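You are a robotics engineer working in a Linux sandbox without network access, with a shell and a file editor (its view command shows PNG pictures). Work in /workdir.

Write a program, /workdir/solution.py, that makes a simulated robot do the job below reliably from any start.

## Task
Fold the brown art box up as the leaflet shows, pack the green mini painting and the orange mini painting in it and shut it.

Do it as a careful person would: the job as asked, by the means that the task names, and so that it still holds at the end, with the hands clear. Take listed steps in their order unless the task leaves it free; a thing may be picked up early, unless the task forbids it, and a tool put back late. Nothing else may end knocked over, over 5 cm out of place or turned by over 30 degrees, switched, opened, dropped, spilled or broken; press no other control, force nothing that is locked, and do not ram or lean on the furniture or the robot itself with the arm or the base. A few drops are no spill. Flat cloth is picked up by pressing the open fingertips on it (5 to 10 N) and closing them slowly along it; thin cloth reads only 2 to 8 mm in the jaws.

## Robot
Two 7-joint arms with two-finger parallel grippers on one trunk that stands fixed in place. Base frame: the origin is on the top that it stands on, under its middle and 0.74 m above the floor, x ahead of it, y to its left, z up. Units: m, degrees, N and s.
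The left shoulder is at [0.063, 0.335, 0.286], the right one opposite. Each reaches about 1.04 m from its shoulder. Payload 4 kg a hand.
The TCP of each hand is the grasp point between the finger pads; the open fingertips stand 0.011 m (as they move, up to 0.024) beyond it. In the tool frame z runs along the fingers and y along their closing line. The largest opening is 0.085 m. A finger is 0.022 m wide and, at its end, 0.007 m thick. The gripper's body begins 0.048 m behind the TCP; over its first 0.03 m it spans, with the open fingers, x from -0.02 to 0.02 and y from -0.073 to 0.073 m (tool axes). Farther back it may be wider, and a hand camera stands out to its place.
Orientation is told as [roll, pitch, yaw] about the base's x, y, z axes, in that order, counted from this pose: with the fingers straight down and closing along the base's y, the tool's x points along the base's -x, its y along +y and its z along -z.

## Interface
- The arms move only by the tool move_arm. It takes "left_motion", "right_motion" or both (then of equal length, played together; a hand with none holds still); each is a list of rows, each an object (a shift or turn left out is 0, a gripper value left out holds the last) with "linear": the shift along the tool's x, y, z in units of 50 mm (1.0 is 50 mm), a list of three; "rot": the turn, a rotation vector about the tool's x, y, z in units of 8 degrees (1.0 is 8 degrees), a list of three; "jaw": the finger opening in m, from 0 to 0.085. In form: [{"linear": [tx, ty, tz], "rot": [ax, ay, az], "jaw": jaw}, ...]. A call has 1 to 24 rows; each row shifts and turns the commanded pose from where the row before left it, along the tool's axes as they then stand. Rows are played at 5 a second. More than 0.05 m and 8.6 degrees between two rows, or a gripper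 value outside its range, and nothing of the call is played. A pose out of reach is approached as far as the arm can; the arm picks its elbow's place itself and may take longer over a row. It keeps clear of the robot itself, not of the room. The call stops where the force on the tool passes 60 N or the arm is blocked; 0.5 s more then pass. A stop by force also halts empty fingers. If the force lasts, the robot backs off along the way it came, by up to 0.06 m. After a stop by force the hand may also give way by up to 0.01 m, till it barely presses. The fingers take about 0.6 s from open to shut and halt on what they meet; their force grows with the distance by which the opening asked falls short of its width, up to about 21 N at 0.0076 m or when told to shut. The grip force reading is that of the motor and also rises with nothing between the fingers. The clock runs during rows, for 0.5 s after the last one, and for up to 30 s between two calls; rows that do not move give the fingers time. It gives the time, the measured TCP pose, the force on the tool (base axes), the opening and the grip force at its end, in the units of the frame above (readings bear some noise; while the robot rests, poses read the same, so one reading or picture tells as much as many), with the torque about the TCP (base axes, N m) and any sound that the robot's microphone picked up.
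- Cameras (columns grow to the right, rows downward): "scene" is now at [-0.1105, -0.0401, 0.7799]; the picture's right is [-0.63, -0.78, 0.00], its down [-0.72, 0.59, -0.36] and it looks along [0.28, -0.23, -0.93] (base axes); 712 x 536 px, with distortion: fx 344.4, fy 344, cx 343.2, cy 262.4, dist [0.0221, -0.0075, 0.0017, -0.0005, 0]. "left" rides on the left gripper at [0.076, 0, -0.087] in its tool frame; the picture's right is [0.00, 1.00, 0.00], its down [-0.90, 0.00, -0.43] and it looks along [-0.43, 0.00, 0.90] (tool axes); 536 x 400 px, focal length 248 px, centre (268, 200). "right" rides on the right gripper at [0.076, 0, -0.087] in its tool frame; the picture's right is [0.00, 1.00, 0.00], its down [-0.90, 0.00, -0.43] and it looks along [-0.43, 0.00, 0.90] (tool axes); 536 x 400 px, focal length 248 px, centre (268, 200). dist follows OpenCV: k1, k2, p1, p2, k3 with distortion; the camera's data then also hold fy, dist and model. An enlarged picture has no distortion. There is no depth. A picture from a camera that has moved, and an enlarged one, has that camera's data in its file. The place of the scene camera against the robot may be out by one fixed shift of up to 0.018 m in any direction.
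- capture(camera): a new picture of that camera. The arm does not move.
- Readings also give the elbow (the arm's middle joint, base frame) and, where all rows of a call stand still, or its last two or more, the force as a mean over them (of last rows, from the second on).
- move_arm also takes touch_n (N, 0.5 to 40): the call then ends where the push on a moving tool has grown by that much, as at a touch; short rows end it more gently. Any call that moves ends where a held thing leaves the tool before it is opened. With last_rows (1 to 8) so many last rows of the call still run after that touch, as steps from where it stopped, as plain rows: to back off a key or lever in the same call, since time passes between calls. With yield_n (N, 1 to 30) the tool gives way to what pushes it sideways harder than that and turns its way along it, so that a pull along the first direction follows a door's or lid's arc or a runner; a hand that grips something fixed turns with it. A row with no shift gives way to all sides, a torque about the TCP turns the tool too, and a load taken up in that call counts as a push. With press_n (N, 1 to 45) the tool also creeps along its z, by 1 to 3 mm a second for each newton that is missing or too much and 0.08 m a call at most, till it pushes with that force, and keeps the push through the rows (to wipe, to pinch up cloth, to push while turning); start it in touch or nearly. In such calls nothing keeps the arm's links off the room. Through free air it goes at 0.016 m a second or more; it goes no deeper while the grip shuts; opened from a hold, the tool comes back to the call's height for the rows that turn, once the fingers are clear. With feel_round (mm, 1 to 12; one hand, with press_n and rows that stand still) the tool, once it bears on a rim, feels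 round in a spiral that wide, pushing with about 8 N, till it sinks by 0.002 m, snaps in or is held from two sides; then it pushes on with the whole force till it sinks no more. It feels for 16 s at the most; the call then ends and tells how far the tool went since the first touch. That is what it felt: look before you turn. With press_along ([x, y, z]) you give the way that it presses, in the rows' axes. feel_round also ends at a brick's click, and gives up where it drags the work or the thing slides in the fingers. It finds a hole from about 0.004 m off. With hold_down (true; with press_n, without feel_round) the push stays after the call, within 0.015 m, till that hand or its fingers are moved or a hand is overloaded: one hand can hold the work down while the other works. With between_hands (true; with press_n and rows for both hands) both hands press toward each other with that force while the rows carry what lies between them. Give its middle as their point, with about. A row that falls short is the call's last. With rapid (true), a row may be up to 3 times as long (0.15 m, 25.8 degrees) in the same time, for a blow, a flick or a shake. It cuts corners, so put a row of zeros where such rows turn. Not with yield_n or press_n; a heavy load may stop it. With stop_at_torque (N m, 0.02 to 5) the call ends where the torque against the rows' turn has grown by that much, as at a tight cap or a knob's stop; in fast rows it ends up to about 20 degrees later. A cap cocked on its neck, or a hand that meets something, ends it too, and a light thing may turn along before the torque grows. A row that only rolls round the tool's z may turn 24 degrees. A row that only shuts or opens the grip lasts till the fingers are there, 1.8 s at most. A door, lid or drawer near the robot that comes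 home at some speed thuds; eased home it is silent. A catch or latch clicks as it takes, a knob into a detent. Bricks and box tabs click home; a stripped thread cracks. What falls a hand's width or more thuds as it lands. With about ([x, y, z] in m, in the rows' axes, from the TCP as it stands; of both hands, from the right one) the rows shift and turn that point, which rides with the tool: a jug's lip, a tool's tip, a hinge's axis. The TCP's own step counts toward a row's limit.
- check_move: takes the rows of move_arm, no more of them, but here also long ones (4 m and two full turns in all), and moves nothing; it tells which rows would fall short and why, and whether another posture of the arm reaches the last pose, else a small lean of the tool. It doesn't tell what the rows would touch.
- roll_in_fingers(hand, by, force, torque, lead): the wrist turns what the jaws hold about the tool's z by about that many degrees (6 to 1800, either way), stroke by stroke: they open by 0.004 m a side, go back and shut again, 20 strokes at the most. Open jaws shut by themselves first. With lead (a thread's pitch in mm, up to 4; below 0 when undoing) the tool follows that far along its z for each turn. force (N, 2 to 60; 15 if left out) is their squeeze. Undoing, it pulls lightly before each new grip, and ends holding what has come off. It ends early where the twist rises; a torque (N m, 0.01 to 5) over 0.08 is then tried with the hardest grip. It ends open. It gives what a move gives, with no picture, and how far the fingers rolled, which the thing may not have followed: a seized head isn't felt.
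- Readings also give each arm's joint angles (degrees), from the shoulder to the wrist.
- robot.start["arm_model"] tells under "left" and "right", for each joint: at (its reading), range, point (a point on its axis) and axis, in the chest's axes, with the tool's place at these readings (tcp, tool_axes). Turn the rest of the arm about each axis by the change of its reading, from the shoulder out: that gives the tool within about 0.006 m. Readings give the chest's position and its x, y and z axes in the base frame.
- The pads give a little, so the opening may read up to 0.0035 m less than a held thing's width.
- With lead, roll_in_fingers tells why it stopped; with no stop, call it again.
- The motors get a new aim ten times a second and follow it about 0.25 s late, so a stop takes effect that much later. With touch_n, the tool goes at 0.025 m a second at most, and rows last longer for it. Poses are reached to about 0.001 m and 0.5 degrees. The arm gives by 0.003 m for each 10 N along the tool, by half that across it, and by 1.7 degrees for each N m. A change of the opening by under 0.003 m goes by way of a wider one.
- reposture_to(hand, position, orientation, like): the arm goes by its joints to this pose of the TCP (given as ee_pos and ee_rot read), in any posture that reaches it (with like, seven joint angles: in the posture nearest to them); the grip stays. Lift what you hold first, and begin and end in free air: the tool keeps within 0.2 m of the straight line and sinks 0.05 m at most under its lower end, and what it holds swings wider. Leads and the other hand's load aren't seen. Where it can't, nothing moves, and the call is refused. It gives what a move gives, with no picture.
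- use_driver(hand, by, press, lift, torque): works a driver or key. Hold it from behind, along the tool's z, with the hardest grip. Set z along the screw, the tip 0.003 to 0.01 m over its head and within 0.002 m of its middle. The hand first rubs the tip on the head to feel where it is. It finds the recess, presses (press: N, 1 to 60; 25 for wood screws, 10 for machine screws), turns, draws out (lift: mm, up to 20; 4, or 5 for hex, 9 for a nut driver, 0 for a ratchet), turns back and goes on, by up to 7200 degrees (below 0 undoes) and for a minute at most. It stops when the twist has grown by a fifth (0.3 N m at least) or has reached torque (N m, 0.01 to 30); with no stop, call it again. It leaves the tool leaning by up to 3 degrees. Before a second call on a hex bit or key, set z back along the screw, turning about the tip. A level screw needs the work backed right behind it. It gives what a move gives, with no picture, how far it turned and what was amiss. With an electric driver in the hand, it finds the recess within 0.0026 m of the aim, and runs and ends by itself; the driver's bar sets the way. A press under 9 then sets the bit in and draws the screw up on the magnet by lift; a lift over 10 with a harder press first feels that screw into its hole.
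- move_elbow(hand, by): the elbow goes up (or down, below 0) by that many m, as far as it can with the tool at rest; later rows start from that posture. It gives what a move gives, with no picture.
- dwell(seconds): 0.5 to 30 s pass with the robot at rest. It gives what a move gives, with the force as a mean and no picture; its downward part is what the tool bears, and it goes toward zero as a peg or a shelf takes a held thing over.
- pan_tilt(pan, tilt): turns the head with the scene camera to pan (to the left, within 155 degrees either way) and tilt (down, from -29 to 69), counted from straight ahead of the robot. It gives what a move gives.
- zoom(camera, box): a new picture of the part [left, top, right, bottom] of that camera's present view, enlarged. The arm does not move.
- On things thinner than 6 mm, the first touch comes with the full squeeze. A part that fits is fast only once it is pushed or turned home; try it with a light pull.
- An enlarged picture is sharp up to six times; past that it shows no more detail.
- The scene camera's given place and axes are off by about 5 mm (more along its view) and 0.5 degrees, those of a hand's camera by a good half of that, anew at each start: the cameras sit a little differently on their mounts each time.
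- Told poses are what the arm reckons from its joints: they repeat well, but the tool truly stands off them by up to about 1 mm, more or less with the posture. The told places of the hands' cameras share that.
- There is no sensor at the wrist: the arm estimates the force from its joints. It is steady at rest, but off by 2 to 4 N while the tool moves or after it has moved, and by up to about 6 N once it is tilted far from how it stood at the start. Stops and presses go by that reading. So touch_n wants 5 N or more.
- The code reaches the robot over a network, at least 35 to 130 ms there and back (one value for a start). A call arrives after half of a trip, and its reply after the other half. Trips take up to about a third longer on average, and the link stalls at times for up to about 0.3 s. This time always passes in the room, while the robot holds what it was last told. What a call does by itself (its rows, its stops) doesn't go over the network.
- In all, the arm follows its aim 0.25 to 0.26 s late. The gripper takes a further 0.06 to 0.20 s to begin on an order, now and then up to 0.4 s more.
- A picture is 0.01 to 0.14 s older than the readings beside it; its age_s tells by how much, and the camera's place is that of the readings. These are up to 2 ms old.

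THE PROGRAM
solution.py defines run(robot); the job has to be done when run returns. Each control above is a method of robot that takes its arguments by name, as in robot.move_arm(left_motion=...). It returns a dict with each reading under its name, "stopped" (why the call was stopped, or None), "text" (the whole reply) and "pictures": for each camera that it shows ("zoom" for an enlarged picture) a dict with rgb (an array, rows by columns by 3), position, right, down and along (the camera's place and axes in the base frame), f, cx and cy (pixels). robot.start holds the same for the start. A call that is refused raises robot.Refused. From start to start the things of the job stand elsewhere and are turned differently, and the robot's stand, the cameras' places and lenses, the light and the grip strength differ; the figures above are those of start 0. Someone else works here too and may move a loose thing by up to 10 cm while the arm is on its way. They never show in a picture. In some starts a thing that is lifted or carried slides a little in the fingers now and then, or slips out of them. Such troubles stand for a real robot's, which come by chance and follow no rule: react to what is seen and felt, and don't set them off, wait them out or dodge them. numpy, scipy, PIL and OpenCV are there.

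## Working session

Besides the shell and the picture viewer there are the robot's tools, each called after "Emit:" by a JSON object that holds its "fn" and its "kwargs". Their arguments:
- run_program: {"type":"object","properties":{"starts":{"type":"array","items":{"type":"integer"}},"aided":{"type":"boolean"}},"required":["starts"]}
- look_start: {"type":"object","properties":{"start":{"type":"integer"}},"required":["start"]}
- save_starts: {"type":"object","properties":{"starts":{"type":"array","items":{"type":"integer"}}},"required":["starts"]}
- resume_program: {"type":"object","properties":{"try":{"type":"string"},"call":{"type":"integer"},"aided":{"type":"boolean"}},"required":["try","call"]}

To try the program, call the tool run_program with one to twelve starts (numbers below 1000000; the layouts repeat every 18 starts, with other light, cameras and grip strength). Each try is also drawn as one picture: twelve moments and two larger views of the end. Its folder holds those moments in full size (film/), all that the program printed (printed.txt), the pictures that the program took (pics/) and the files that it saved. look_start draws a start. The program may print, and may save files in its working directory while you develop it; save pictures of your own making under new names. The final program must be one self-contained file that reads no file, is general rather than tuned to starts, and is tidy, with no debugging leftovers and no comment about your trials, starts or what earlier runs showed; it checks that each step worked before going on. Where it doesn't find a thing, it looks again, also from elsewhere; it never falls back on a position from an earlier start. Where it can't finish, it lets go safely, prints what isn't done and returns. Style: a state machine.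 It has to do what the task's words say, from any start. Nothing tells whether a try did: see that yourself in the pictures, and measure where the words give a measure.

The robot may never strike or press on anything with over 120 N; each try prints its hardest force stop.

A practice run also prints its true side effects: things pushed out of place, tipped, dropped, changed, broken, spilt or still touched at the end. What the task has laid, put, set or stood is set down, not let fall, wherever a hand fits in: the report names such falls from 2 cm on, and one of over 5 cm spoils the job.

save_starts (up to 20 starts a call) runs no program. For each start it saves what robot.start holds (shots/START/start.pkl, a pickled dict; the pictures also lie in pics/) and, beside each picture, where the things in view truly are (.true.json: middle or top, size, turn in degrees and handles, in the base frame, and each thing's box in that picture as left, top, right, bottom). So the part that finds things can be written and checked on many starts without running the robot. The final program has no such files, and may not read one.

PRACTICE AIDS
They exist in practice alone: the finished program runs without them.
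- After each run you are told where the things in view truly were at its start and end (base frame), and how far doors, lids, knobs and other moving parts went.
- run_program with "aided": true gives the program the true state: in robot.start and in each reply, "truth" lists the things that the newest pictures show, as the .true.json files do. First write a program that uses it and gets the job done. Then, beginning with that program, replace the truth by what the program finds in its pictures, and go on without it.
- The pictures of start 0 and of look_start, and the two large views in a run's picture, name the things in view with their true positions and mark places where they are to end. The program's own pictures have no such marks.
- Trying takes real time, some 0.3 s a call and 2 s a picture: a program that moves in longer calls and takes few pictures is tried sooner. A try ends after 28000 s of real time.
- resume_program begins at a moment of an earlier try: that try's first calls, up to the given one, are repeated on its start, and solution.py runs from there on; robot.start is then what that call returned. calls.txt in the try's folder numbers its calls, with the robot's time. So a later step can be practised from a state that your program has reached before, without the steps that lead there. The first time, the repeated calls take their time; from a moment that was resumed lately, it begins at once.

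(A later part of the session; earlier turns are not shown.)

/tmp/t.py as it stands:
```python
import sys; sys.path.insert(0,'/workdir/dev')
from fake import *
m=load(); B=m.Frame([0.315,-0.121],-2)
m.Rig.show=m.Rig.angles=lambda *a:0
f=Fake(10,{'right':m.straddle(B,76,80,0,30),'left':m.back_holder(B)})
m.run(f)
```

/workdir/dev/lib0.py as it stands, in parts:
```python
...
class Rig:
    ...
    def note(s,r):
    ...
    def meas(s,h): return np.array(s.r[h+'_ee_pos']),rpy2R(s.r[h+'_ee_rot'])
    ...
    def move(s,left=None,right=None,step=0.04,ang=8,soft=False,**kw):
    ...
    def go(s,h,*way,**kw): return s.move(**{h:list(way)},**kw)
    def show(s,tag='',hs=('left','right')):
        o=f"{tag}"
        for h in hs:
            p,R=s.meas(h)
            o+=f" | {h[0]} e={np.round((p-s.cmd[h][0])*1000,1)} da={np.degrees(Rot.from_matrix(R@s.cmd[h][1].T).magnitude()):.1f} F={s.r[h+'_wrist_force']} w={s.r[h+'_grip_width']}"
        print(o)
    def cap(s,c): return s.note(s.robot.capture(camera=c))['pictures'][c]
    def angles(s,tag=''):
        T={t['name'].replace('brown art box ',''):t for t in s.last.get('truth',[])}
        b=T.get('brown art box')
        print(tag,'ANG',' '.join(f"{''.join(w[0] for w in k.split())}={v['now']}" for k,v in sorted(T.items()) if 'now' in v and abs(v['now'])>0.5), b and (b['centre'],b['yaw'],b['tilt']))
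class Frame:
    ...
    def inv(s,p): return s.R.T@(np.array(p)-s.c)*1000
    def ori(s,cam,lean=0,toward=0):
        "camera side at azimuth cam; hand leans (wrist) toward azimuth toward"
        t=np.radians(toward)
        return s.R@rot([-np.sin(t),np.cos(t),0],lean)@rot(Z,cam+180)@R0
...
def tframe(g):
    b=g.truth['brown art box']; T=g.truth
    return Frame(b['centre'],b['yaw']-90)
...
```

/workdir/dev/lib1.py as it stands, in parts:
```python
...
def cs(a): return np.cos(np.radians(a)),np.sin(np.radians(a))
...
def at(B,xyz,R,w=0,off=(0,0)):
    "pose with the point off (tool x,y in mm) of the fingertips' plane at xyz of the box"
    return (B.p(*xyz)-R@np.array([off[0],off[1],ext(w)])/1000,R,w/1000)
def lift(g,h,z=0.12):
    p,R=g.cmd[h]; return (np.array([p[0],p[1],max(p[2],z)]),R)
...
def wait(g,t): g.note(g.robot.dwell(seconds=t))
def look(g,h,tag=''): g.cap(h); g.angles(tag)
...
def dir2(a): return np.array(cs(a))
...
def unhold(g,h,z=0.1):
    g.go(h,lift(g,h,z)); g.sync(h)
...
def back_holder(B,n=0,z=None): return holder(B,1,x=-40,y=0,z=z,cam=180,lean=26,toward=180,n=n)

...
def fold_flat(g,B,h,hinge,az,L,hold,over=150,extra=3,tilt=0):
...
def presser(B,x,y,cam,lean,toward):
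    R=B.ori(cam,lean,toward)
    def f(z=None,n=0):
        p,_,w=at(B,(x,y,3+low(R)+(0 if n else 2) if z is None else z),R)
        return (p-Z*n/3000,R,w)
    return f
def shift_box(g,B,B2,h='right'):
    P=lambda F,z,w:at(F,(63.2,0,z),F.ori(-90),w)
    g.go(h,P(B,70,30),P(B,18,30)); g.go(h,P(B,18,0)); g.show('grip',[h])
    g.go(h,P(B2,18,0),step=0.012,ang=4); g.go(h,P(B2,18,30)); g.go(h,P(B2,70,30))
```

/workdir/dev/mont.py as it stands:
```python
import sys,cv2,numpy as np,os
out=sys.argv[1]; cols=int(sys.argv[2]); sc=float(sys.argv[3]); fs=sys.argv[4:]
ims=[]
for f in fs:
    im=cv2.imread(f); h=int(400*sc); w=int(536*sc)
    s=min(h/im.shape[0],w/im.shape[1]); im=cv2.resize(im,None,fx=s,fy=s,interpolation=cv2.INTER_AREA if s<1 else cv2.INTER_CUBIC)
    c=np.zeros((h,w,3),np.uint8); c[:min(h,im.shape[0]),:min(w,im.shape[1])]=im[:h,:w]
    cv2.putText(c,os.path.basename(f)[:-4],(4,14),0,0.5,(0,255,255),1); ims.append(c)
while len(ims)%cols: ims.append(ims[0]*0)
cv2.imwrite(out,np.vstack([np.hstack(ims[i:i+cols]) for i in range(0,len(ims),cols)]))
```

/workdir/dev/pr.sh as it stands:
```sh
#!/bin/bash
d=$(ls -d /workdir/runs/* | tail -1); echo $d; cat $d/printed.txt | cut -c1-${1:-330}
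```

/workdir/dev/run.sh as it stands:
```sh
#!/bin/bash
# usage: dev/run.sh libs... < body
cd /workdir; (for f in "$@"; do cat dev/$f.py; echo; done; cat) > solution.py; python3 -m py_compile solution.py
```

Emit:
{"fn": "resume_program", "kwargs": {"try": "026_start10", "call": 113, "aided": true}}

```text
start 10: the program ran to its end; ended at 196 s after 5 calls; force stops 0; side effects: none; picture: runs/028_start10/film.png
truly, at the start (base frame, m): brown art box middle [0.206, -0.118, 0.002], turned 89.0 degrees; green mini painting middle [0.229, -0.307, 0.008], turned 177.0 degrees; brown art box inside top [0.204, -0.118, 0.003], turned 89.0 degrees; orange mini painting middle [0.141, 0.145, 0.008], turned 171.0 degrees; brown art box right front ear middle [0.298, -0.022, 0.002], turned to -0.0 degrees (shut 90.0, open 0.0); brown art box inner wall middle [0.344, -0.121, 0.002], turned to 0.0 degrees (shut 90.0, open 0.0); brown art box wall top middle [0.319, -0.12, 0.002], turned to -0.0 degrees (shut 90.0, open 0.0); brown art box front wall middle [0.294, -0.12, 0.002], turned to -0.0 degrees (shut 90.0, open 0.0); brown art box right side middle [0.208, -0.02, 0.002], turned to 0.0 degrees (shut 90.0, open 0.0); brown art box left front ear middle [0.295, -0.218, 0.002], turned to -0.0 degrees (shut 90.0, open 0.0); brown art box left side middle [0.204, -0.216, 0.002], turned to 0.0 degrees (shut 90.0, open 0.0); brown art box right back ear middle [0.12, -0.019, 0.002], turned to 0.0 degrees (shut 90.0, open 0.0); brown art box back wall middle [0.118, -0.116, 0.002], turned to -0.0 degrees (shut 90.0, open 0.0); brown art box left back ear middle [0.117, -0.214, 0.002], turned to 0.0 degrees (shut 90.0, open 0.0); brown art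 box right lid wing middle [0.034, -0.027, 0.002], turned to 0.0 degrees (shut 90.0, open 0.0); brown art box lid middle [0.035, -0.115, 0.002], turned to -0.0 degrees (shut 90.0, open 0.0)
truly, at the end (base frame, m): brown art box middle [0.315, -0.123, 0.002], turned 88.0 degrees; green mini painting middle [0.229, -0.307, 0.008], turned 177.0 degrees; brown art box inside top [0.313, -0.123, 0.003], turned 88.0 degrees; orange mini painting middle [0.141, 0.145, 0.008], turned 171.0 degrees; brown art box back wall middle [0.227, -0.12, 0.002], turned to 0.0 degrees (shut 90.0, open 0.0); brown art box right back ear middle [0.254, -0.068, 0.024], turned to 91.0 degrees (shut 90.0, open 0.0); brown art box left back ear middle [0.249, -0.173, 0.023], turned to 88.8 degrees (shut 90.0, open 0.0); brown art box wall top middle [0.378, -0.125, 0.046], turned to 70.3 degrees (shut 90.0, open 0.0); brown art box right side middle [0.317, -0.046, 0.023], turned to 88.1 degrees (shut 90.0, open 0.0); brown art box left side middle [0.312, -0.2, 0.023], turned to 88.7 degrees (shut 90.0, open 0.0); brown art box inner wall middle [0.374, -0.125, 0.026], turned to 105.6 degrees (shut 90.0, open 0.0); brown art box front wall middle [0.382, -0.125, 0.023], turned to 89.5 degrees (shut 90.0, open 0.0); brown art box lid middle [0.144, -0.117, 0.002], turned to -0.0 degrees (shut 90.0, open 0.0); brown art box right lid wing middle [0.144, -0.029, 0.002], turned to 0.0 degrees (shut 90.0, open 0.0); brown art box left lid wing middle [0.138, -0.205, 0.002], turned to 0.1 degrees (shut 90.0, open 0.0); brown art box lid flap middle [0.065, -0.115, 0.002], turned to 0.0 degrees (shut 90.0, open 0.0)
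truly, parts that move: brown art box right front ear turns from 90 (shut) to 0 (open) degrees: -0 at the start, -0 to -0 on the way, -0 at the end; brown art box inner wall turns from 90 (shut) to 0 (open) degrees: 0 at the start, 0 to 107.6 on the way, 105.6 at the end; brown art box wall top turns from 90 (shut) to 0 (open) degrees: -0 at the start, -0 to 70.3 on the way, 70.3 at the end; brown art box front wall turns from 90 (shut) to 0 (open) degrees: -0 at the start, -0 to 89.6 on the way, 89.5 at the end; brown art box right side turns from 90 (shut) to 0 (open) degrees: 0 at the start, 0 to 88.1 on the way, 88.1 at the end; brown art box left front ear turns from 90 (shut) to 0 (open) degrees: -0 at the start, -0 to 89.6 on the way, 89.5 at the end; brown art box left side turns from 90 (shut) to 0 (open) degrees: 0 at the start, 0 to 88.8 on the way, 88.7 at the end; brown art box right back ear turns from 90 (shut) to 0 (open) degrees: 0 at the start, 0 to 91 on the way, 91 at the end
{'name': 'brown art box', 'centre': [0.315, -0.123, 0.002], 'size': [0.153, 0.133, 0.003], 'yaw': 88.0, 'tilt': 0, 'foot_top_z': [0.0, 0.003]}
{'name': 'brown art box wall top', 'centre': [0.378, -0.125, 0.046], 'moves': 'turns', 'axis': [-0.03, -1.0, 0.0], 'pivot': [0.382, -0.125, 0.045], 'now': 70.3, 'shut_open': [90.0, 0.0]}
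{'name': 'brown art box inner wall', 'centre': [0.374, -0.125, 0.026], 'handles': [[0.373, -0.125, 0.013]], 'moves': 'turns', 'axis': [-0.03, -1.0, 0.0], 'pivot': [0.375, -0.125, 0.047], 'now': 105.6, 'shut_open': [90.0, 0.0]}
{'name': 'brown art box front wall', 'centre': [0.382, -0.125, 0.023], 'moves': 'turns', 'axis': [-0.03, -1.0, 0.0], 'pivot': [0.381, -0.125, 0.002], 'now': 89.5, 'shut_open': [90.0, 0.0]}
```

```bash
cd /workdir; ls runs/028_start10/pics; python3 dev/mont.py /tmp/m.png 3 1 runs/028_start10/pics/*.png
```

```text
143_right.json
143_right.png
146_left.json
146_left.png
147_zoom.json
147_zoom.png
148_zoom.json
148_zoom.png
```

View /tmp/m.png

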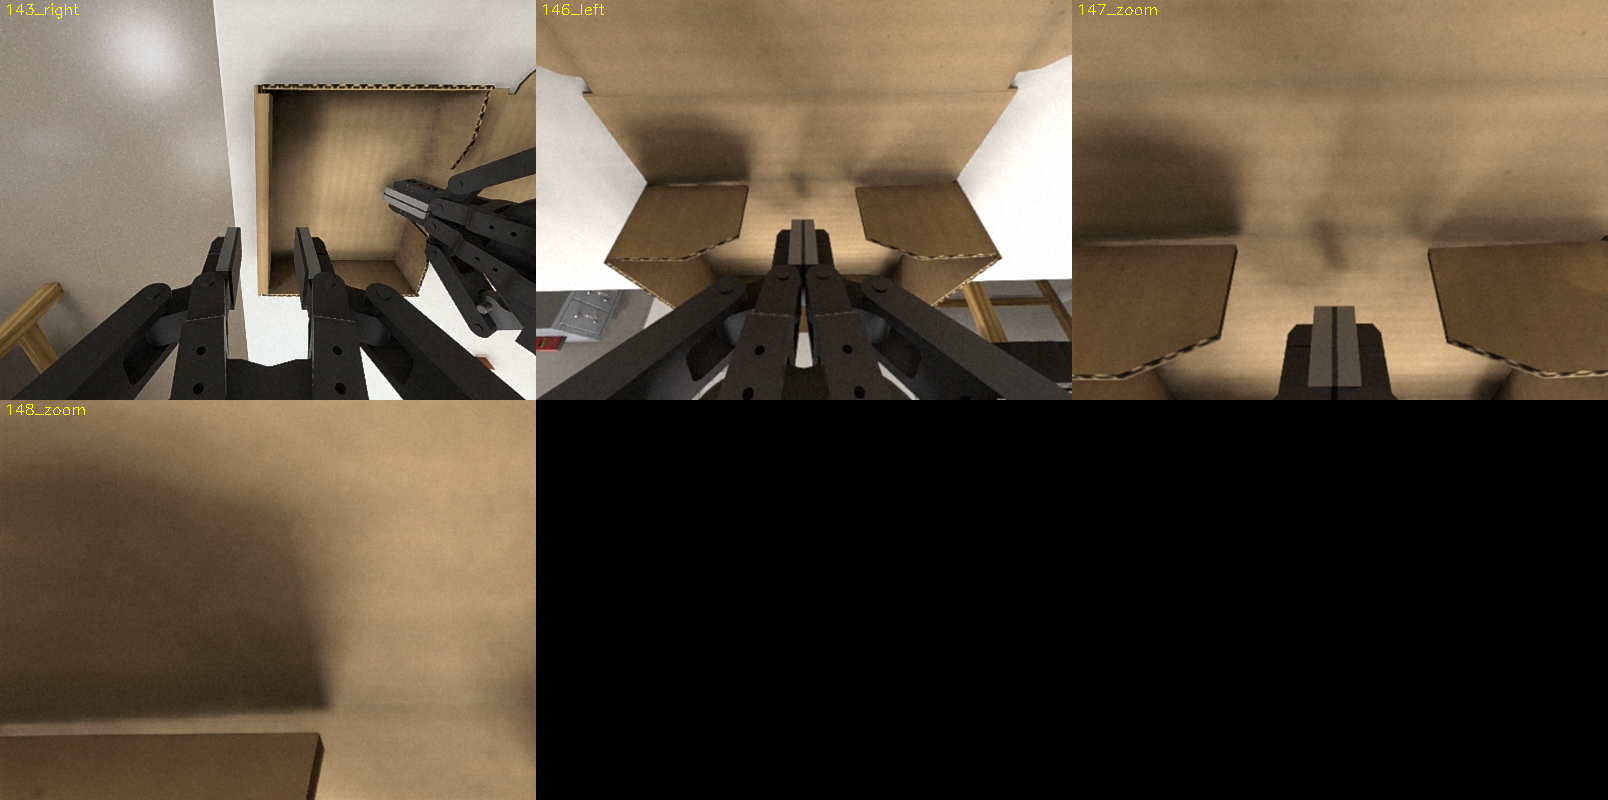

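```bash
cd /workdir; dev/run.sh lib0 lib1 <<'E'
def run(robot):
    g=Rig(robot); B=Frame([0.315,-0.123],-2)
    p,R=g.cmd['right']
    g.go('right',(p+np.array([0.1,-0.15,0.06]),R))
    g.go('left',at(B,(-30,0,60),B.ori(180,20,180)),at(B,(25,42,50),B.ori(180,15,180),85))
    g.cap('left'); g.angles()
    g.note(robot.zoom(camera='left',box=[170,160,370,310]))
    g.note(robot.zoom(camera='left',box=[200,200,300,275]))
E
```

```text
(no output)
```

Emit:
{"fn": "resume_program", "kwargs": {"try": "026_start10", "call": 113, "aided": true}}

```text
start 10: the program ran to its end; ended at 198 s after 5 calls; force stops 0; side effects: none; picture: runs/029_start10/film.png
truly, at the start (base frame, m): brown art box middle [0.206, -0.118, 0.002], turned 89.0 degrees; green mini painting middle [0.229, -0.307, 0.008], turned 177.0 degrees; brown art box inside top [0.204, -0.118, 0.003], turned 89.0 degrees; orange mini painting middle [0.141, 0.145, 0.008], turned 171.0 degrees; brown art box right front ear middle [0.298, -0.022, 0.002], turned to -0.0 degrees (shut 90.0, open 0.0); brown art box inner wall middle [0.344, -0.121, 0.002], turned to 0.0 degrees (shut 90.0, open 0.0); brown art box wall top middle [0.319, -0.12, 0.002], turned to -0.0 degrees (shut 90.0, open 0.0); brown art box front wall middle [0.294, -0.12, 0.002], turned to -0.0 degrees (shut 90.0, open 0.0); brown art box right side middle [0.208, -0.02, 0.002], turned to 0.0 degrees (shut 90.0, open 0.0); brown art box left front ear middle [0.295, -0.218, 0.002], turned to -0.0 degrees (shut 90.0, open 0.0); brown art box left side middle [0.204, -0.216, 0.002], turned to 0.0 degrees (shut 90.0, open 0.0); brown art box right back ear middle [0.12, -0.019, 0.002], turned to 0.0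 degrees (shut 90.0, open 0.0); brown art box back wall middle [0.118, -0.116, 0.002], turned to -0.0 degrees (shut 90.0, open 0.0); brown art box left back ear middle [0.117, -0.214, 0.002], turned to 0.0 degrees (shut 90.0, open 0.0); brown art box right lid wing middle [0.034, -0.027, 0.002], turned to 0.0 degrees (shut 90.0, open 0.0); brown art box lid middle [0.035, -0.115, 0.002], turned to -0.0 degrees (shut 90.0, open 0.0)
truly, at the end (base frame, m): brown art box middle [0.317, -0.113, 0.002], turned 90.0 degrees; green mini painting middle [0.229, -0.307, 0.008], turned 177.0 degrees; brown art box inside top [0.316, -0.113, 0.003], turned 90.0 degrees; orange mini painting middle [0.141, 0.145, 0.008], turned 171.0 degrees; brown art box right front ear middle [0.382, -0.062, 0.025], turned to 87.8 degrees (shut 90.0, open 0.0); brown art box inner wall middle [0.387, -0.113, 0.046], turned to 61.6 degrees (shut 90.0, open 0.0); brown art box right side middle [0.317, -0.035, 0.023], turned to 84.7 degrees (shut 90.0, open 0.0); brown art box front wall middle [0.397, -0.113, 0.019], turned to 52.1 degrees (shut 90.0, open 0.0); brown art box wall top middle [0.409, -0.113, 0.039], turned to 54.5 degrees (shut 90.0, open 0.0); brown art box right back ear middle [0.255, -0.059, 0.025], turned to 90.9 degrees (shut 90.0, open 0.0); brown art box left front ear middle [0.382, -0.163, 0.024], turned to 85.9 degrees (shut 90.0, open 0.0); brown art box left side middle [0.317, -0.19, 0.023], turned to 88.3 degrees (shut 90.0, open 0.0); brown art box left back ear middle [0.254, -0.166, 0.024], turned to 88.8 degrees (shut 90.0, open 0.0); brown art box back wall middle [0.229, -0.113, 0.002], turned to -0.0 degrees (shut 90.0, open 0.0); brown art box lid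 middle [0.146, -0.113, 0.002], turned to 0.0 degrees (shut 90.0, open 0.0); brown art box right lid wing middle [0.143, -0.025, 0.002], turned to 0.0 degrees (shut 90.0, open 0.0)
truly, parts that move: brown art box right front ear turns from 90 (shut) to 0 (open) degrees: -0 at the start, -0 to 87.8 on the way, 87.8 at the end; brown art box inner wall turns from 90 (shut) to 0 (open) degrees: 0 at the start, 0 to 107.6 on the way, 61.6 at the end; brown art box wall top turns from 90 (shut) to 0 (open) degrees: -0 at the start, -0 to 69.9 on the way, 54.5 at the end; brown art box front wall turns from 90 (shut) to 0 (open) degrees: -0 at the start, -0 to 89.6 on the way, 52.1 at the end; brown art box right side turns from 90 (shut) to 0 (open) degrees: 0 at the start, 0 to 88.1 on the way, 84.7 at the end; brown art box left front ear turns from 90 (shut) to 0 (open) degrees: -0 at the start, -0 to 89.6 on the way, 85.9 at the end; brown art box left side turns from 90 (shut) to 0 (open) degrees: 0 at the start, 0 to 88.8 on the way, 88.3 at the end; brown art box right back ear turns from 90 (shut) to 0 (open) degrees: 0 at the start, 0 to 91 on the way, 90.9 at the end
 ANG fw=52.1 iw=61.6 lbe=88.8 lfe=85.9 ls=88.3 rbe=90.9 rfe=87.8 rs=84.7 wt=54.5 ([0.317, -0.113, 0.002], 90.0, 0)
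```

```bash
cd /workdir; d=$(ls -d runs/*|tail -1); python3 dev/mont.py /tmp/m.png 3 1 $(ls $d/pics/*.png | tail -3)
```

```text
(no output)
```

View /tmp/m.png

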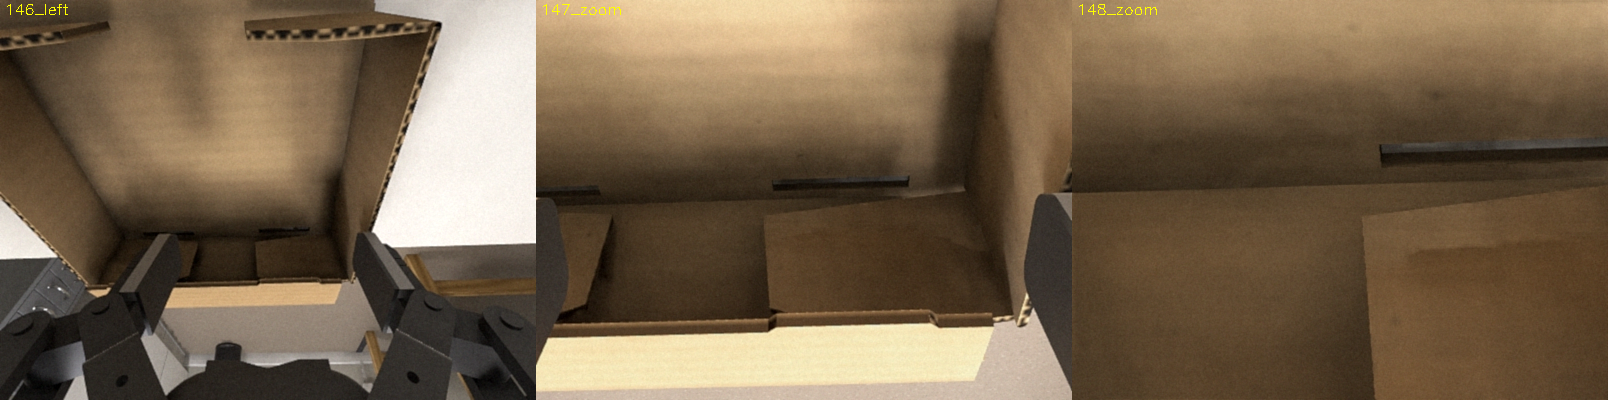

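```bash
cd /workdir; dev/run.sh lib0 lib1 <<'E'
def run(robot):
    g=Rig(robot); B=Frame([0.315,-0.123],-2)
    g.go('left',back_holder(B,n=25),step=0.004)
    P=lambda z,w,lean=0,x=63.2,j=None:at(B,(x,0,z),B.ori(-90,lean,0),w)[:2]+((w if j is None else j)/1000,)
    g.go('right',P(70,30),P(22,30)); g.go('right',P(22,9,j=0)); g.show('grip'); look(g,'right')
    for z in(19,16,13,10):
        g.go('right',P(z,9,j=0),step=0.003); g.show(z,['right']); look(g,'right')
    g.go('right',P(10,9,j=25)); g.go('right',P(70,25)); look(g,'right'); wait(g,10); look(g,'right')
E
```

```text
(no output)
```

Emit:
{"fn": "resume_program", "kwargs": {"try": "026_start10", "call": 113, "aided": true}}

```text
start 10: the program ran to its end; ended at 215 s after 17 calls; force stops 0; side effects: art box is still touched; picture: runs/030_start10/film.png
truly, at the start (base frame, m): brown art box middle [0.206, -0.118, 0.002], turned 89.0 degrees; green mini painting middle [0.229, -0.307, 0.008], turned 177.0 degrees; brown art box inside top [0.204, -0.118, 0.003], turned 89.0 degrees; orange mini painting middle [0.141, 0.145, 0.008], turned 171.0 degrees; brown art box right front ear middle [0.298, -0.022, 0.002], turned to -0.0 degrees (shut 90.0, open 0.0); brown art box inner wall middle [0.344, -0.121, 0.002], turned to 0.0 degrees (shut 90.0, open 0.0); brown art box wall top middle [0.319, -0.12, 0.002], turned to -0.0 degrees (shut 90.0, open 0.0); brown art box front wall middle [0.294, -0.12, 0.002], turned to -0.0 degrees (shut 90.0, open 0.0); brown art box right side middle [0.208, -0.02, 0.002], turned to 0.0 degrees (shut 90.0, open 0.0); brown art box left front ear middle [0.295, -0.218, 0.002], turned to -0.0 degrees (shut 90.0, open 0.0); brown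 art box left side middle [0.204, -0.216, 0.002], turned to 0.0 degrees (shut 90.0, open 0.0); brown art box right back ear middle [0.12, -0.019, 0.002], turned to 0.0 degrees (shut 90.0, open 0.0); brown art box back wall middle [0.118, -0.116, 0.002], turned to -0.0 degrees (shut 90.0, open 0.0); brown art box left back ear middle [0.117, -0.214, 0.002], turned to 0.0 degrees (shut 90.0, open 0.0); brown art box right lid wing middle [0.034, -0.027, 0.002], turned to 0.0 degrees (shut 90.0, open 0.0); brown art box lid middle [0.035, -0.115, 0.002], turned to -0.0 degrees (shut 90.0, open 0.0)
truly, at the end (base frame, m): brown art box middle [0.315, -0.124, 0.001], turned 88.0 degrees; green mini painting middle [0.229, -0.307, 0.008], turned 177.0 degrees; brown art box inside top [0.314, -0.123, 0.003], turned 88.0 degrees; orange mini painting middle [0.141, 0.145, 0.008], turned 171.0 degrees; brown art box back wall middle [0.227, -0.121, 0.002], turned to 0.4 degrees (shut 90.0, open 0.0); brown art box wall top middle [0.379, -0.126, 0.045], turned to 80.0 degrees (shut 90.0, open 0.0); brown art box left back ear middle [0.25, -0.174, 0.023], turned to 88.8 degrees (shut 90.0, open 0.0); brown art box right back ear middle [0.254, -0.069, 0.023], turned to 90.9 degrees (shut 90.0, open 0.0); brown art box inner wall middle [0.375, -0.125, 0.024], turned to 98.9 degrees (shut 90.0, open 0.0); brown art box front wall middle [0.382, -0.126, 0.023], turned to 89.4 degrees (shut 90.0, open 0.0); brown art box left front ear middle [0.377, -0.175, 0.024], turned to 89.5 degrees (shut 90.0, open 0.0); brown art box left side middle [0.313, -0.2, 0.023], turned to 88.7 degrees (shut 90.0, open 0.0); brown art box right side middle [0.318, -0.047, 0.023], turned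 to 88.6 degrees (shut 90.0, open 0.0); brown art box lid middle [0.144, -0.118, 0.002], turned to -0.1 degrees (shut 90.0, open 0.0); brown art box left lid wing middle [0.139, -0.206, 0.002], turned to 0.1 degrees (shut 90.0, open 0.0); brown art box right lid wing middle [0.144, -0.03, 0.002], turned to 0.0 degrees (shut 90.0, open 0.0)
truly, parts that move: brown art box right front ear turns from 90 (shut) to 0 (open) degrees: -0 at the start, -0 to -0 on the way, -0 at the end; brown art box inner wall turns from 90 (shut) to 0 (open) degrees: 0 at the start, 0 to 109.7 on the way, 98.9 at the end; brown art box wall top turns from 90 (shut) to 0 (open) degrees: -0 at the start, -0 to 80.2 on the way, 80 at the end; brown art box front wall turns from 90 (shut) to 0 (open) degrees: -0 at the start, -0 to 90 on the way, 89.4 at the end; brown art box right side turns from 90 (shut) to 0 (open) degrees: 0 at the start, 0 to 88.6 on the way, 88.6 at the end; brown art box left front ear turns from 90 (shut) to 0 (open) degrees: -0 at the start, -0 to 89.6 on the way, 89.5 at the end; brown art box left side turns from 90 (shut) to 0 (open) degrees: 0 at the start, 0 to 88.8 on the way, 88.7 at the end; brown art box right back ear turns from 90 (shut) to 0 (open) degrees: 0 at the start, 0 to 91 on the way, 90.9 at the end
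grip | l e=[-0.4 -0.8  8. ] da=0.3 F=[-4.3, 3.0, 19.7] w=0.0 | r e=[ 0.7 -0.8 -0.2] da=0.2 F=[1.5, -1.5, 0.3] w=0.0093
 ANG fw=90.0 iw=109.7 lbe=88.8 lfe=89.6 ls=88.7 rbe=91.0 rs=88.2 wt=70.4 ([0.315, -0.123, 0.002], 88.0, 0)
19 | r e=[ 0.8 -0.8  2.4] da=0.2 F=[0.9, -2.4, 3.7] w=0.0093
 ANG fw=90.0 iw=109.5 lbe=88.8 lfe=89.6 ls=88.7 rbe=91.0 rs=88.2 wt=70.6 ([0.315, -0.123, 0.001], 88.0, 0)
16 | r e=[ 0.8 -0.8  5.4] da=0.2 F=[-0.1, -2.8, 10.1] w=0.0093
 ANG fw=90.0 iw=109.2 lbe=88.8 lfe=89.6 ls=88.7 rbe=90.9 rs=88.2 wt=70.9 ([0.315, -0.123, 0.001], 88.0, 0)
13 | r e=[ 0.9 -0.8  8.3] da=0.2 F=[-1.6, -3.8, 18.5] w=0.0093
 ANG fw=89.9 iw=108.5 lbe=88.8 lfe=89.6 ls=88.7 rbe=90.9 rs=88.2 wt=71.7 ([0.315, -0.123, 0.001], 88.0, 0)
  >>> heard click, click
10 | r e=[ 0.8 -0.6 10.2] da=0.2 F=[-2.3, -4.7, 23.2] w=0.0096
 ANG fw=89.8 iw=100.3 lbe=88.8 lfe=89.6 ls=88.7 rbe=90.9 rs=88.6 wt=80.2 ([0.315, -0.123, 0.001], 88.0, 0)
 ANG fw=89.4 iw=98.9 lbe=88.8 ls=88.7 rbe=90.9 rs=88.6 wt=80.0 ([0.315, -0.123, 0.001], 88.0, 0)
 ANG fw=89.4 iw=98.9 lbe=88.8 lfe=89.5 ls=88.7 rbe=90.9 rs=88.6 wt=80.0 ([0.315, -0.124, 0.001], 88.0, 0)
```

```bash
cd /workdir; tail -4 runs/030_start10/calls.txt | cut -c1-150; cat >> dev/lib1.py <<'E'
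def lid_pose(B,tb,be,r,lean,press=0,y=0):
    C=np.array([-66.5,1.5])+43*dir2(180-tb); u=dir2(180-tb-be); n=dir2(270-tb-be)
    q=C+r*u+n*(1.5+11*abs(n@dir2(lean))-press)
    return at(B,(q[0],y,q[1]),B.ori(180,lean,180))
def raise_lid(g,B):
    hp=presser(B,3,0,0,33,0)
    lead=lambda x,z,lean=0: at(B,(x,0,z),B.ori(180,lean,180),0,(-11,0))
    g.move(right=[hp(z=70),hp()],left=[lead(-243,70),lead(-243,8)])
    g.go('right',hp(n=30),step=0.004)
    g.go('left',lead(-243,-0.5),lead(-228.5,-0.5),step=0.005); g.show('push')
    g.go('left',*[lead(-109.5-119*cs(a)[0],119*cs(a)[1]-0.5) for a in range(5,61,5)]); g.show('60'); look(g,'left')
    g.go('left',lid_pose(B,30,45,95,10),lid_pose(B,50,35,60,25),step=0.015); g.show('mid'); look(g,'left')
    g.go('left',lid_pose(B,65,30,10,30),lid_pose(B,80,30,-5,30),lid_pose(B,90,0,-10,30,2),step=0.015); g.show('up'); look(g,'left')
    wait(g,5)
    g.go('left',lid_pose(B,50,30,0,30,-10),lid_pose(B,50,30,60,25,-20),step=0.02); look(g,'left','rest')
E
dev/run.sh lib0 lib1 <<'E'
def run(robot):
    g=Rig(robot); B=Frame([0.315,-0.123],-2)
    R=B.ori(-90)
    g.go('right',at(B,(62,0,70),R)); g.go('right',at(B,(62,0,50),R))
    g.go('right',at(B,(62,0,37),R),step=0.003); g.show('top',['right']); look(g,'right')
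    g.go('right',at(B,(62,0,70),R)); look(g,'right')
    unhold(g,'left'); g.go('left',*[at(B,(-80,110,90),B.ori(a)) for a in(-90,0,80)])
    B2=Frame([0.36,-0.10],0); shift_box(g,B,B2); look(g,'right'); B=tframe(g) if g.truth else B2
    fold_flat(g,B,'left',(-175,72.3),90,34.7,('right',presser(B,-160,-35,-45,25,-35)),over=153)
    g.go('right',lift(g,'right',0.09))
    fold_flat(g,B,'right',(-168,-72.3),-90,34.7,('left',presser(B,-175,36,80,17,80)),tilt=-22,over=155)
    g.go('left',lift(g,'left',0.09))
    g.go('left',*[at(B,(-230,60,90),B.ori(a)) for a in(0,-90,-175)])
    fold_flat(g,B,'left',(-232,0),180,36,('right',presser(B,-140,0,0,22,0)),over=160)
    g.go('right',lift(g,'right',0.09))
    raise_lid(g,B)
E
sed -i 's/Fake(10,.*/Fake(10,{"right":m.straddle(B,76,80,0,30),"left":m.back_holder(B)},quiet=True)/' /tmp/t.py; python3 /tmp/t.py
```

```text
127 204.3 s move_arm
128 204.4 s capture
129 215.0 s dwell
130 215.1 s capture
```

Emit:
{"fn": "resume_program", "kwargs": {"try": "030_start10", "call": 128, "aided": true}}

```text
start 10: the program ran to its end; ended at 315 s after 62 calls; force stops 0; side effects: art box is still touched; art box lid is still touched; picture: runs/031_start10/film.png
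truly, at the start (base frame, m): brown art box middle [0.206, -0.118, 0.002], turned 89.0 degrees; green mini painting middle [0.229, -0.307, 0.008], turned 177.0 degrees; brown art box inside top [0.204, -0.118, 0.003], turned 89.0 degrees; orange mini painting middle [0.141, 0.145, 0.008], turned 171.0 degrees; brown art box right front ear middle [0.298, -0.022, 0.002], turned to -0.0 degrees (shut 90.0, open 0.0); brown art box inner wall middle [0.344, -0.121, 0.002], turned to 0.0 degrees (shut 90.0, open 0.0); brown art box wall top middle [0.319, -0.12, 0.002], turned to -0.0 degrees (shut 90.0, open 0.0); brown art box front wall middle [0.294, -0.12, 0.002], turned to -0.0 degrees (shut 90.0, open 0.0); brown art box right side middle [0.208, -0.02, 0.002], turned to 0.0 degrees (shut 90.0, open 0.0); brown art box left front ear middle [0.295, -0.218, 0.002], turned to -0.0 degrees (shut 90.0, open 0.0); brown art box left side middle [0.204, -0.216, 0.002], turned to 0.0 degrees (shut 90.0, open 0.0); brown art box right back ear middle [0.12, -0.019, 0.002], turned to 0.0 degrees (shut 90.0, open 0.0); brown art box back wall middle [0.118, -0.116, 0.002], turned to -0.0 degrees (shut 90.0, open 0.0); brown art box left back ear middle [0.117, -0.214, 0.002], turned to 0.0 degrees (shut 90.0, open 0.0); brown art box right lid wing middle [0.034, -0.027, 0.002], turned to 0.0 degrees (shut 90.0, open 0.0); brown art box lid middle [0.035, -0.115, 0.002], turned to -0.0 degrees (shut 90.0, open 0.0)
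truly, at the end (base frame, m): brown art box middle [0.361, -0.098, 0.001], turned 91.0 degrees; green mini painting middle [0.229, -0.307, 0.008], turned 177.0 degrees; orange mini painting middle [0.141, 0.145, 0.008], turned 171.0 degrees; brown art box lid flap middle [0.246, -0.099, 0.124], turned to 96.3 degrees (shut 90.0, open 0.0); brown art box wall top middle [0.425, -0.097, 0.045], turned to 83.2 degrees (shut 90.0, open 0.0); brown art box front wall middle [0.428, -0.097, 0.023], turned to 89.3 degrees (shut 90.0, open 0.0); brown art box lid middle [0.24, -0.099, 0.063], turned to 78.3 degrees (shut 90.0, open 0.0); brown art box left side middle [0.362, -0.175, 0.023], turned to 88.8 degrees (shut 90.0, open 0.0); brown art box right side middle [0.361, -0.021, 0.023], turned to 88.7 degrees (shut 90.0, open 0.0); brown art box right back ear middle [0.298, -0.046, 0.023], turned to 90.9 degrees (shut 90.0, open 0.0); brown art box left back ear middle [0.298, -0.151, 0.023], turned to 88.9 degrees (shut 90.0, open 0.0); brown art box left lid wing middle [0.241, -0.187, 0.065], turned to -0.7 degrees (shut 90.0, open 0.0); brown art box right lid wing middle [0.239, -0.012, 0.065], turned to -0.7 degrees (shut 90.0, open 0.0); brown art box back wall middle [0.273, -0.099, 0.002], turned to 0.9 degrees (shut 90.0, open 0.0); box leaflet middle [-0.183, -0.158, 0.133], turned 90.0 degrees
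truly, parts that move: brown art box right front ear turns from 90 (shut) to 0 (open) degrees: -0 at the start, -0 to -0 on the way, -0 at the end; brown art box inner wall turns from 90 (shut) to 0 (open) degrees: 0 at the start, 0 to 109.7 on the way, 95.7 at the end; brown art box wall top turns from 90 (shut) to 0 (open) degrees: -0 at the start, -0 to 83.9 on the way, 83.2 at the end; brown art box front wall turns from 90 (shut) to 0 (open) degrees: -0 at the start, -0 to 90 on the way, 89.3 at the end; brown art box right side turns from 90 (shut) to 0 (open) degrees: 0 at the start, 0 to 88.7 on the way, 88.7 at the end; brown art box left front ear turns from 90 (shut) to 0 (open) degrees: -0 at the start, -0 to 89.6 on the way, 89.5 at the end; brown art box left side turns from 90 (shut) to 0 (open) degrees: 0 at the start, 0 to 88.8 on the way, 88.8 at the end; brown art box right back ear turns from 90 (shut) to 0 (open) degrees: 0 at the start, 0 to 91 on the way, 90.9 at the end
0)
over | l e=[-0.1  0.   0.8] da=0.2 F=[-1.1, 0.5, 0.9] w=0.0 | r e=[-0.9 -1.1  8.4] da=0.5 F=[0.3, -0.1, 23.9] w=0.0
 ANG iw=95.7 lbe=88.7 lfe=89.5 ls=88.7 rbe=90.9 rs=88.7 wt=83.2 ([0.358, -0.1, 0.002], 91.0, 0)
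rest ANG iw=95.7 lbe=88.7 lfe=89.5 ls=88.7 rbe=90.9 rs=88.7 wt=83.2 ([0.358, -0.1, 0.002], 91.0, 0)
push | l e=[0.1 1.2 9.2] da=0.3 F=[-2.6, 5.5, 21.9] w=0.0 | r e=[-1.  -5.5  1.7] da=0.9 F=[2.4, -16.4, 1.1] w=0.0
60 | l e=[0.1 1.2 9.2] da=0.3 F=[-2.6, 5.7, 22.1] w=0.0 | r e=[ 0.4 -0.3  1.5] da=0.4 F=[0.2, -2.1, 0.3] w=0.0
 ANG iw=95.7 lbe=88.7 ls=88.7 rbe=90.9 rs=88.7 wt=83.2 ([0.358, -0.099, 0.002], 90.0, 0)
over | l e=[0.1 1.  9.2] da=0.4 F=[-2.4, 5.4, 22.1] w=0.0 | r e=[-0.6 -0.3  1.3] da=0.3 F=[-0.5, 0.3, 0.5] w=0.0
 ANG iw=95.7 lbe=88.7 ls=88.7 rbe=90.9 rs=88.7 wt=83.2 ([0.358, -0.099, 0.002], 90.0, 0)
rest ANG iw=95.7 lbe=88.7 ls=88.7 rbe=90.8 rs=88.7 wt=83.2 ([0.358, -0.099, 0.002], 90.0, 0)
push | l e=[-6.2  0.   0.9] da=0.7 F=[-11.4, 2.8, 2.6] w=0.0 | r e=[-0.9 -1.   9. ] da=0.4 F=[-0.5, -2.9, 25.0] w=0.0
60 | l e=[-6.3  0.5  3.4] da=0.7 F=[-12.1, 3.7, 8.7] w=0.0 | r e=[ 0.1 -0.7  9.1] da=0.3 F=[0.2, -3.2, 24.4] w=0.0
 ANG iw=95.7 lbe=88.7 ls=88.7 lf=54.9 rbe=90.8 rs=88.7 wt=83.2 ([0.359, -0.099, 0.002], 90.0, 0)
over | l e=[ 0.4 -0.3  1.1] da=0.2 F=[-0.4, 1.2, 2.5] w=0.0 | r e=[ 0.1 -0.8  9.1] da=0.2 F=[0.2, -2.2, 24.3] w=0.0
 ANG iw=95.7 lbe=88.7 ls=88.7 lf=164.1 rbe=90.8 rs=88.7 wt=83.2 ([0.359, -0.099, 0.002], 90.0, 0)
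rest ANG iw=95.7 lbe=88.7 ls=88.7 lf=96.3 rbe=90.8 rs=88.7 wt=83.2 ([0.359, -0.099, 0.002], 90.0, 0)
push | l e=[-4.7 -0.4  0.6] da=0.6 F=[-7.6, 2.1, 1.7] w=0.0 | r e=[-0.1  0.3  8.9] da=0.7 F=[-1.5, -5.3, 22.4] w=0.0
60 | l e=[-2.4 -0.1  3.7] da=0.3 F=[-6.0, 1.1, 7.4] w=0.0 | r e=[1.2 0.8 9.1] da=0.4 F=[-0.1, -4.2, 21.5] w=0.0
 ANG iw=95.7 lbe=88.7 ls=88.7 l=59.2 lf=96.3 rbe=90.8 rs=88.7 wt=83.2 ([0.361, -0.099, 0.001], 91.0, 0)
mid | l e=[-0.1  0.2  0.8] da=0.2 F=[-2.8, 1.4, 1.8] w=0.0 | r e=[1.3 0.9 9.1] da=0.3 F=[0.2, -4.1, 21.6] w=0.0
 ANG bw=7.5 iw=95.7 lbe=88.7 ls=88.7 l=87.0 lf=96.3 rbe=90.8 rs=88.7 wt=83.2 ([0.361, -0.098, 0.001], 91.0, 0)
up | l e=[-0.9 -0.2  2.5] da=0.3 F=[-6.9, -0.3, 6.3] w=0.0 | r e=[1.3 1.  9.1] da=0.3 F=[0.4, -3.9, 21.1] w=0.0
 ANG bw=3.6 iw=95.7 lbe=90.7 llw=-0.7 ls=88.8 l=134.2 lf=96.3 rbe=90.9 rlw=-0.7 rs=88.7 wt=83.2 ([0.361, -0.098, 0.001], 91.0, 0)
rest ANG bw=0.9 iw=95.7 lbe=88.9 llw=-0.7 ls=88.8 l=78.4 lf=96.3 rbe=90.9 rlw=-0.7 rs=88.7 wt=83.2 ([0.361, -0.098, 0.001], 91.0, 0)
```

```bash
cd /workdir; dev/pr.sh 250 | head -12; python3 dev/mont.py /tmp/m.png 4 0.75 $(ls runs/031_start10/pics/*.png | tail -13 | head -12)
```

```text
/workdir/runs/031_start10
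top | r e=[-0.6 -0.4  8.9] da=0.2 F=[-4.5, -4.9, 21.4] w=0.0
 ANG fw=89.3 iw=95.7 lbe=88.8 lfe=89.5 ls=88.7 rbe=90.9 rs=88.7 wt=83.3 ([0.315, -0.123, 0.001], 88.0, 0)
 ANG fw=89.3 iw=95.3 lbe=88.8 lfe=89.5 ls=88.7 rbe=90.9 rs=88.7 wt=83.7 ([0.315, -0.123, 0.001], 88.0, 0)
grip | r e=[-0.9  0.2 -0.1] da=0.3 F=[-1.0, -0.3, 1.4] w=0.0096
 ANG fw=89.3 iw=95.7 lbe=88.7 lfe=89.5 ls=88.7 rbe=90.9 rs=88.7 wt=83.2 ([0.359, -0.1, 0.002], 90.0, 0)
push | l e=[-0.6  4.4  0.8] da=0.8 F=[0.9, 9.6, 4.6] w=0.0 | r e=[-0.7 -0.7  8.4] da=0.5 F=[0.8, 1.4, 23.8] w=0.0
60 | l e=[-0.3 -0.5  0.7] da=0.2 F=[-1.2, 0.1, 0.8] w=0.0 | r e=[-0.9 -1.1  8.4] da=0.5 F=[0.6, 0.2, 24.0] w=0.0
 ANG iw=95.7 lbe=88.7 lfe=89.5 ls=88.7 rbe=90.9 rs=88.7 wt=83.2 ([0.358, -0.1, 0.002], 91.0, 0)
over | l e=[-0.1  0.   0.8] da=0.2 F=[-1.1, 0.5, 0.9] w=0.0 | r e=[-0.9 -1.1  8.4] da=0.5 F=[0.3, -0.1, 23.9] w=0.0
 ANG iw=95.7 lbe=88.7 lfe=89.5 ls=88.7 rbe=90.9 rs=88.7 wt=83.2 ([0.358, -0.1, 0.002], 91.0, 0)
rest ANG iw=95.7 lbe=88.7 lfe=89.5 ls=88.7 rbe=90.9 rs=88.7 wt=83.2 ([0.358, -0.1, 0.002], 91.0, 0)
```

View /tmp/m.png

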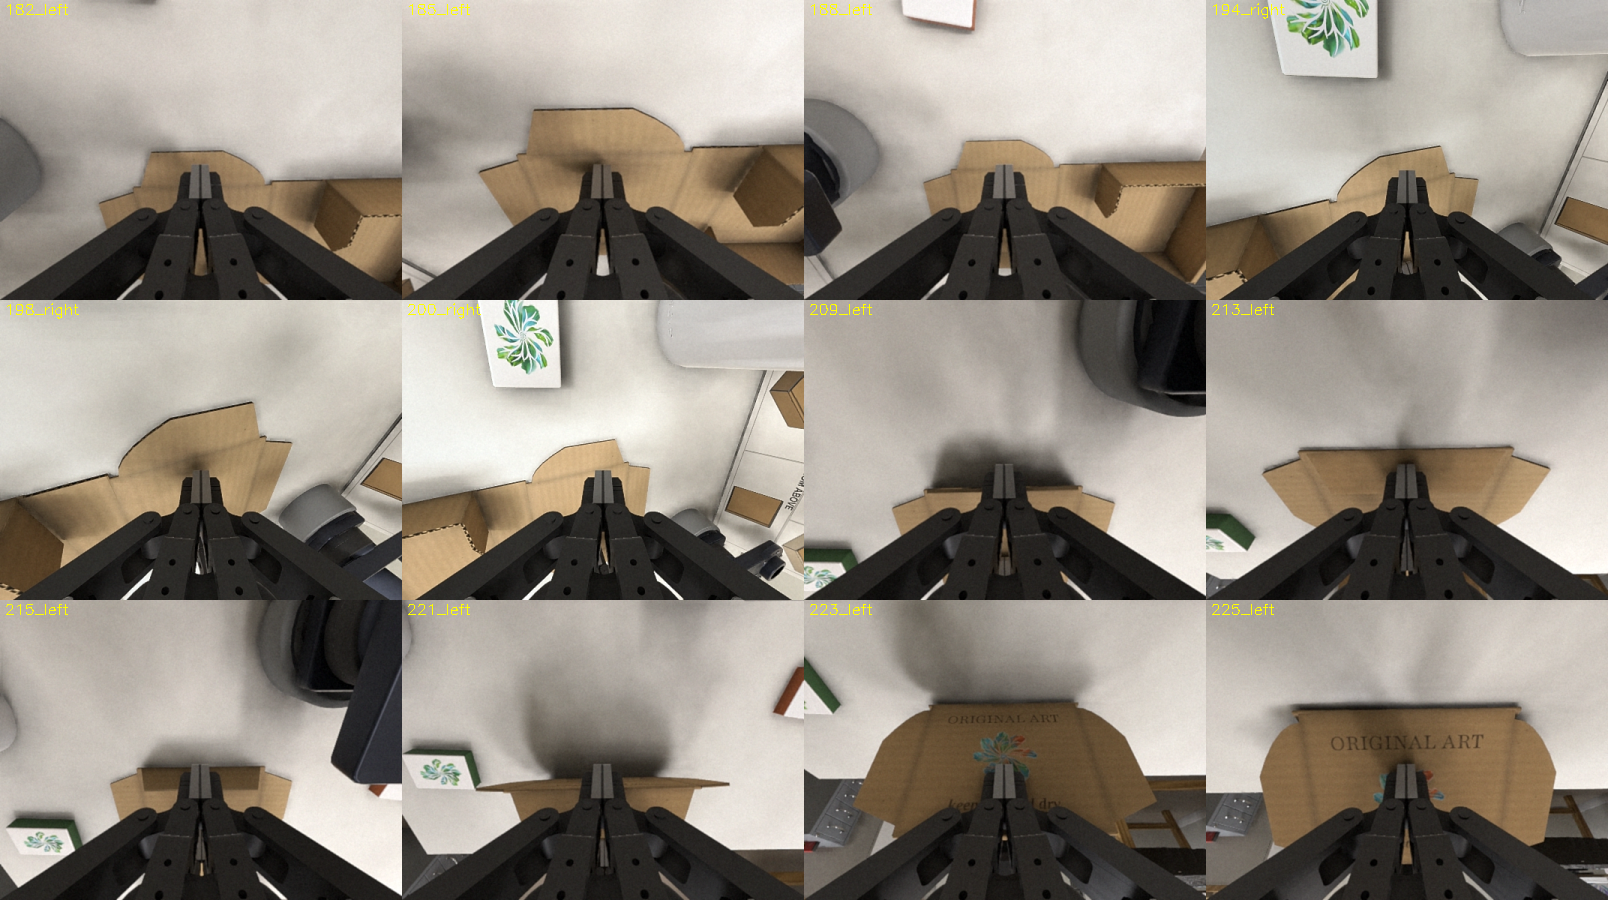

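```bash
cd /workdir; sed -n 128,150p runs/031_start10/calls.txt | tr '\n' ';'; dev/run.sh lib0 lib1 <<'E'
def run(robot):
    g=Rig(robot); B=Frame([0.359,-0.100],0); L=34.7
    F=Frame(B.p(-175,72.3,0),B.yaw+90); hp=presser(B,-160,-35,-45,25,-35)
    lead=lambda x,z,lean=0: at(F,(x,0,z),F.ori(0,lean,0),0,(-11,0))
    g.move(right=[hp(z=70),hp()],left=[lead(L+8,70),lead(L+8,8)])
    g.go('right',hp(n=30),step=0.004)
    def sh(t):
        p,R=g.meas('left'); q=F.inv(p+R@np.array([-0.011,0,0.024])); g.cap('left')
        print(t,np.round(q,1),g.r['left_wrist_force'],g.truth['right lid wing']['now'])
    g.go('left',lead(L+8,-0.5),step=0.005); sh('down')
    g.go('left',lead(L-6,-0.5),step=0.005); sh('push')
    for a in(2,4,6,8,10,15,20,30,40,50,60):
        g.go('left',lead((L-6)*cs(a)[0],(L-6)*cs(a)[1]-0.5)); sh(a)
E
```

```text
128 204.4 s capture;129 205.7 s move_arm;130 206.5 s move_arm;131 208.0 s move_arm;132 208.1 s capture;133 208.9 s move_arm;134 209.0 s capture;135 209.9 s move_arm;136 215.3 s move_arm;137 217.9 s move_arm;138 219.1 s move_arm;139 220.4 s move_arm;140 221.9 s move_arm;141 223.2 s move_arm;142 224.3 s move_arm;143 224.4 s capture;144 226.8 s move_arm;145 228.0 s move_arm;146 229.6 s move_arm;147 232.5 s move_arm;148 232.6 s capture;149 235.6 s move_arm;150 241.2 s dwell;
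```

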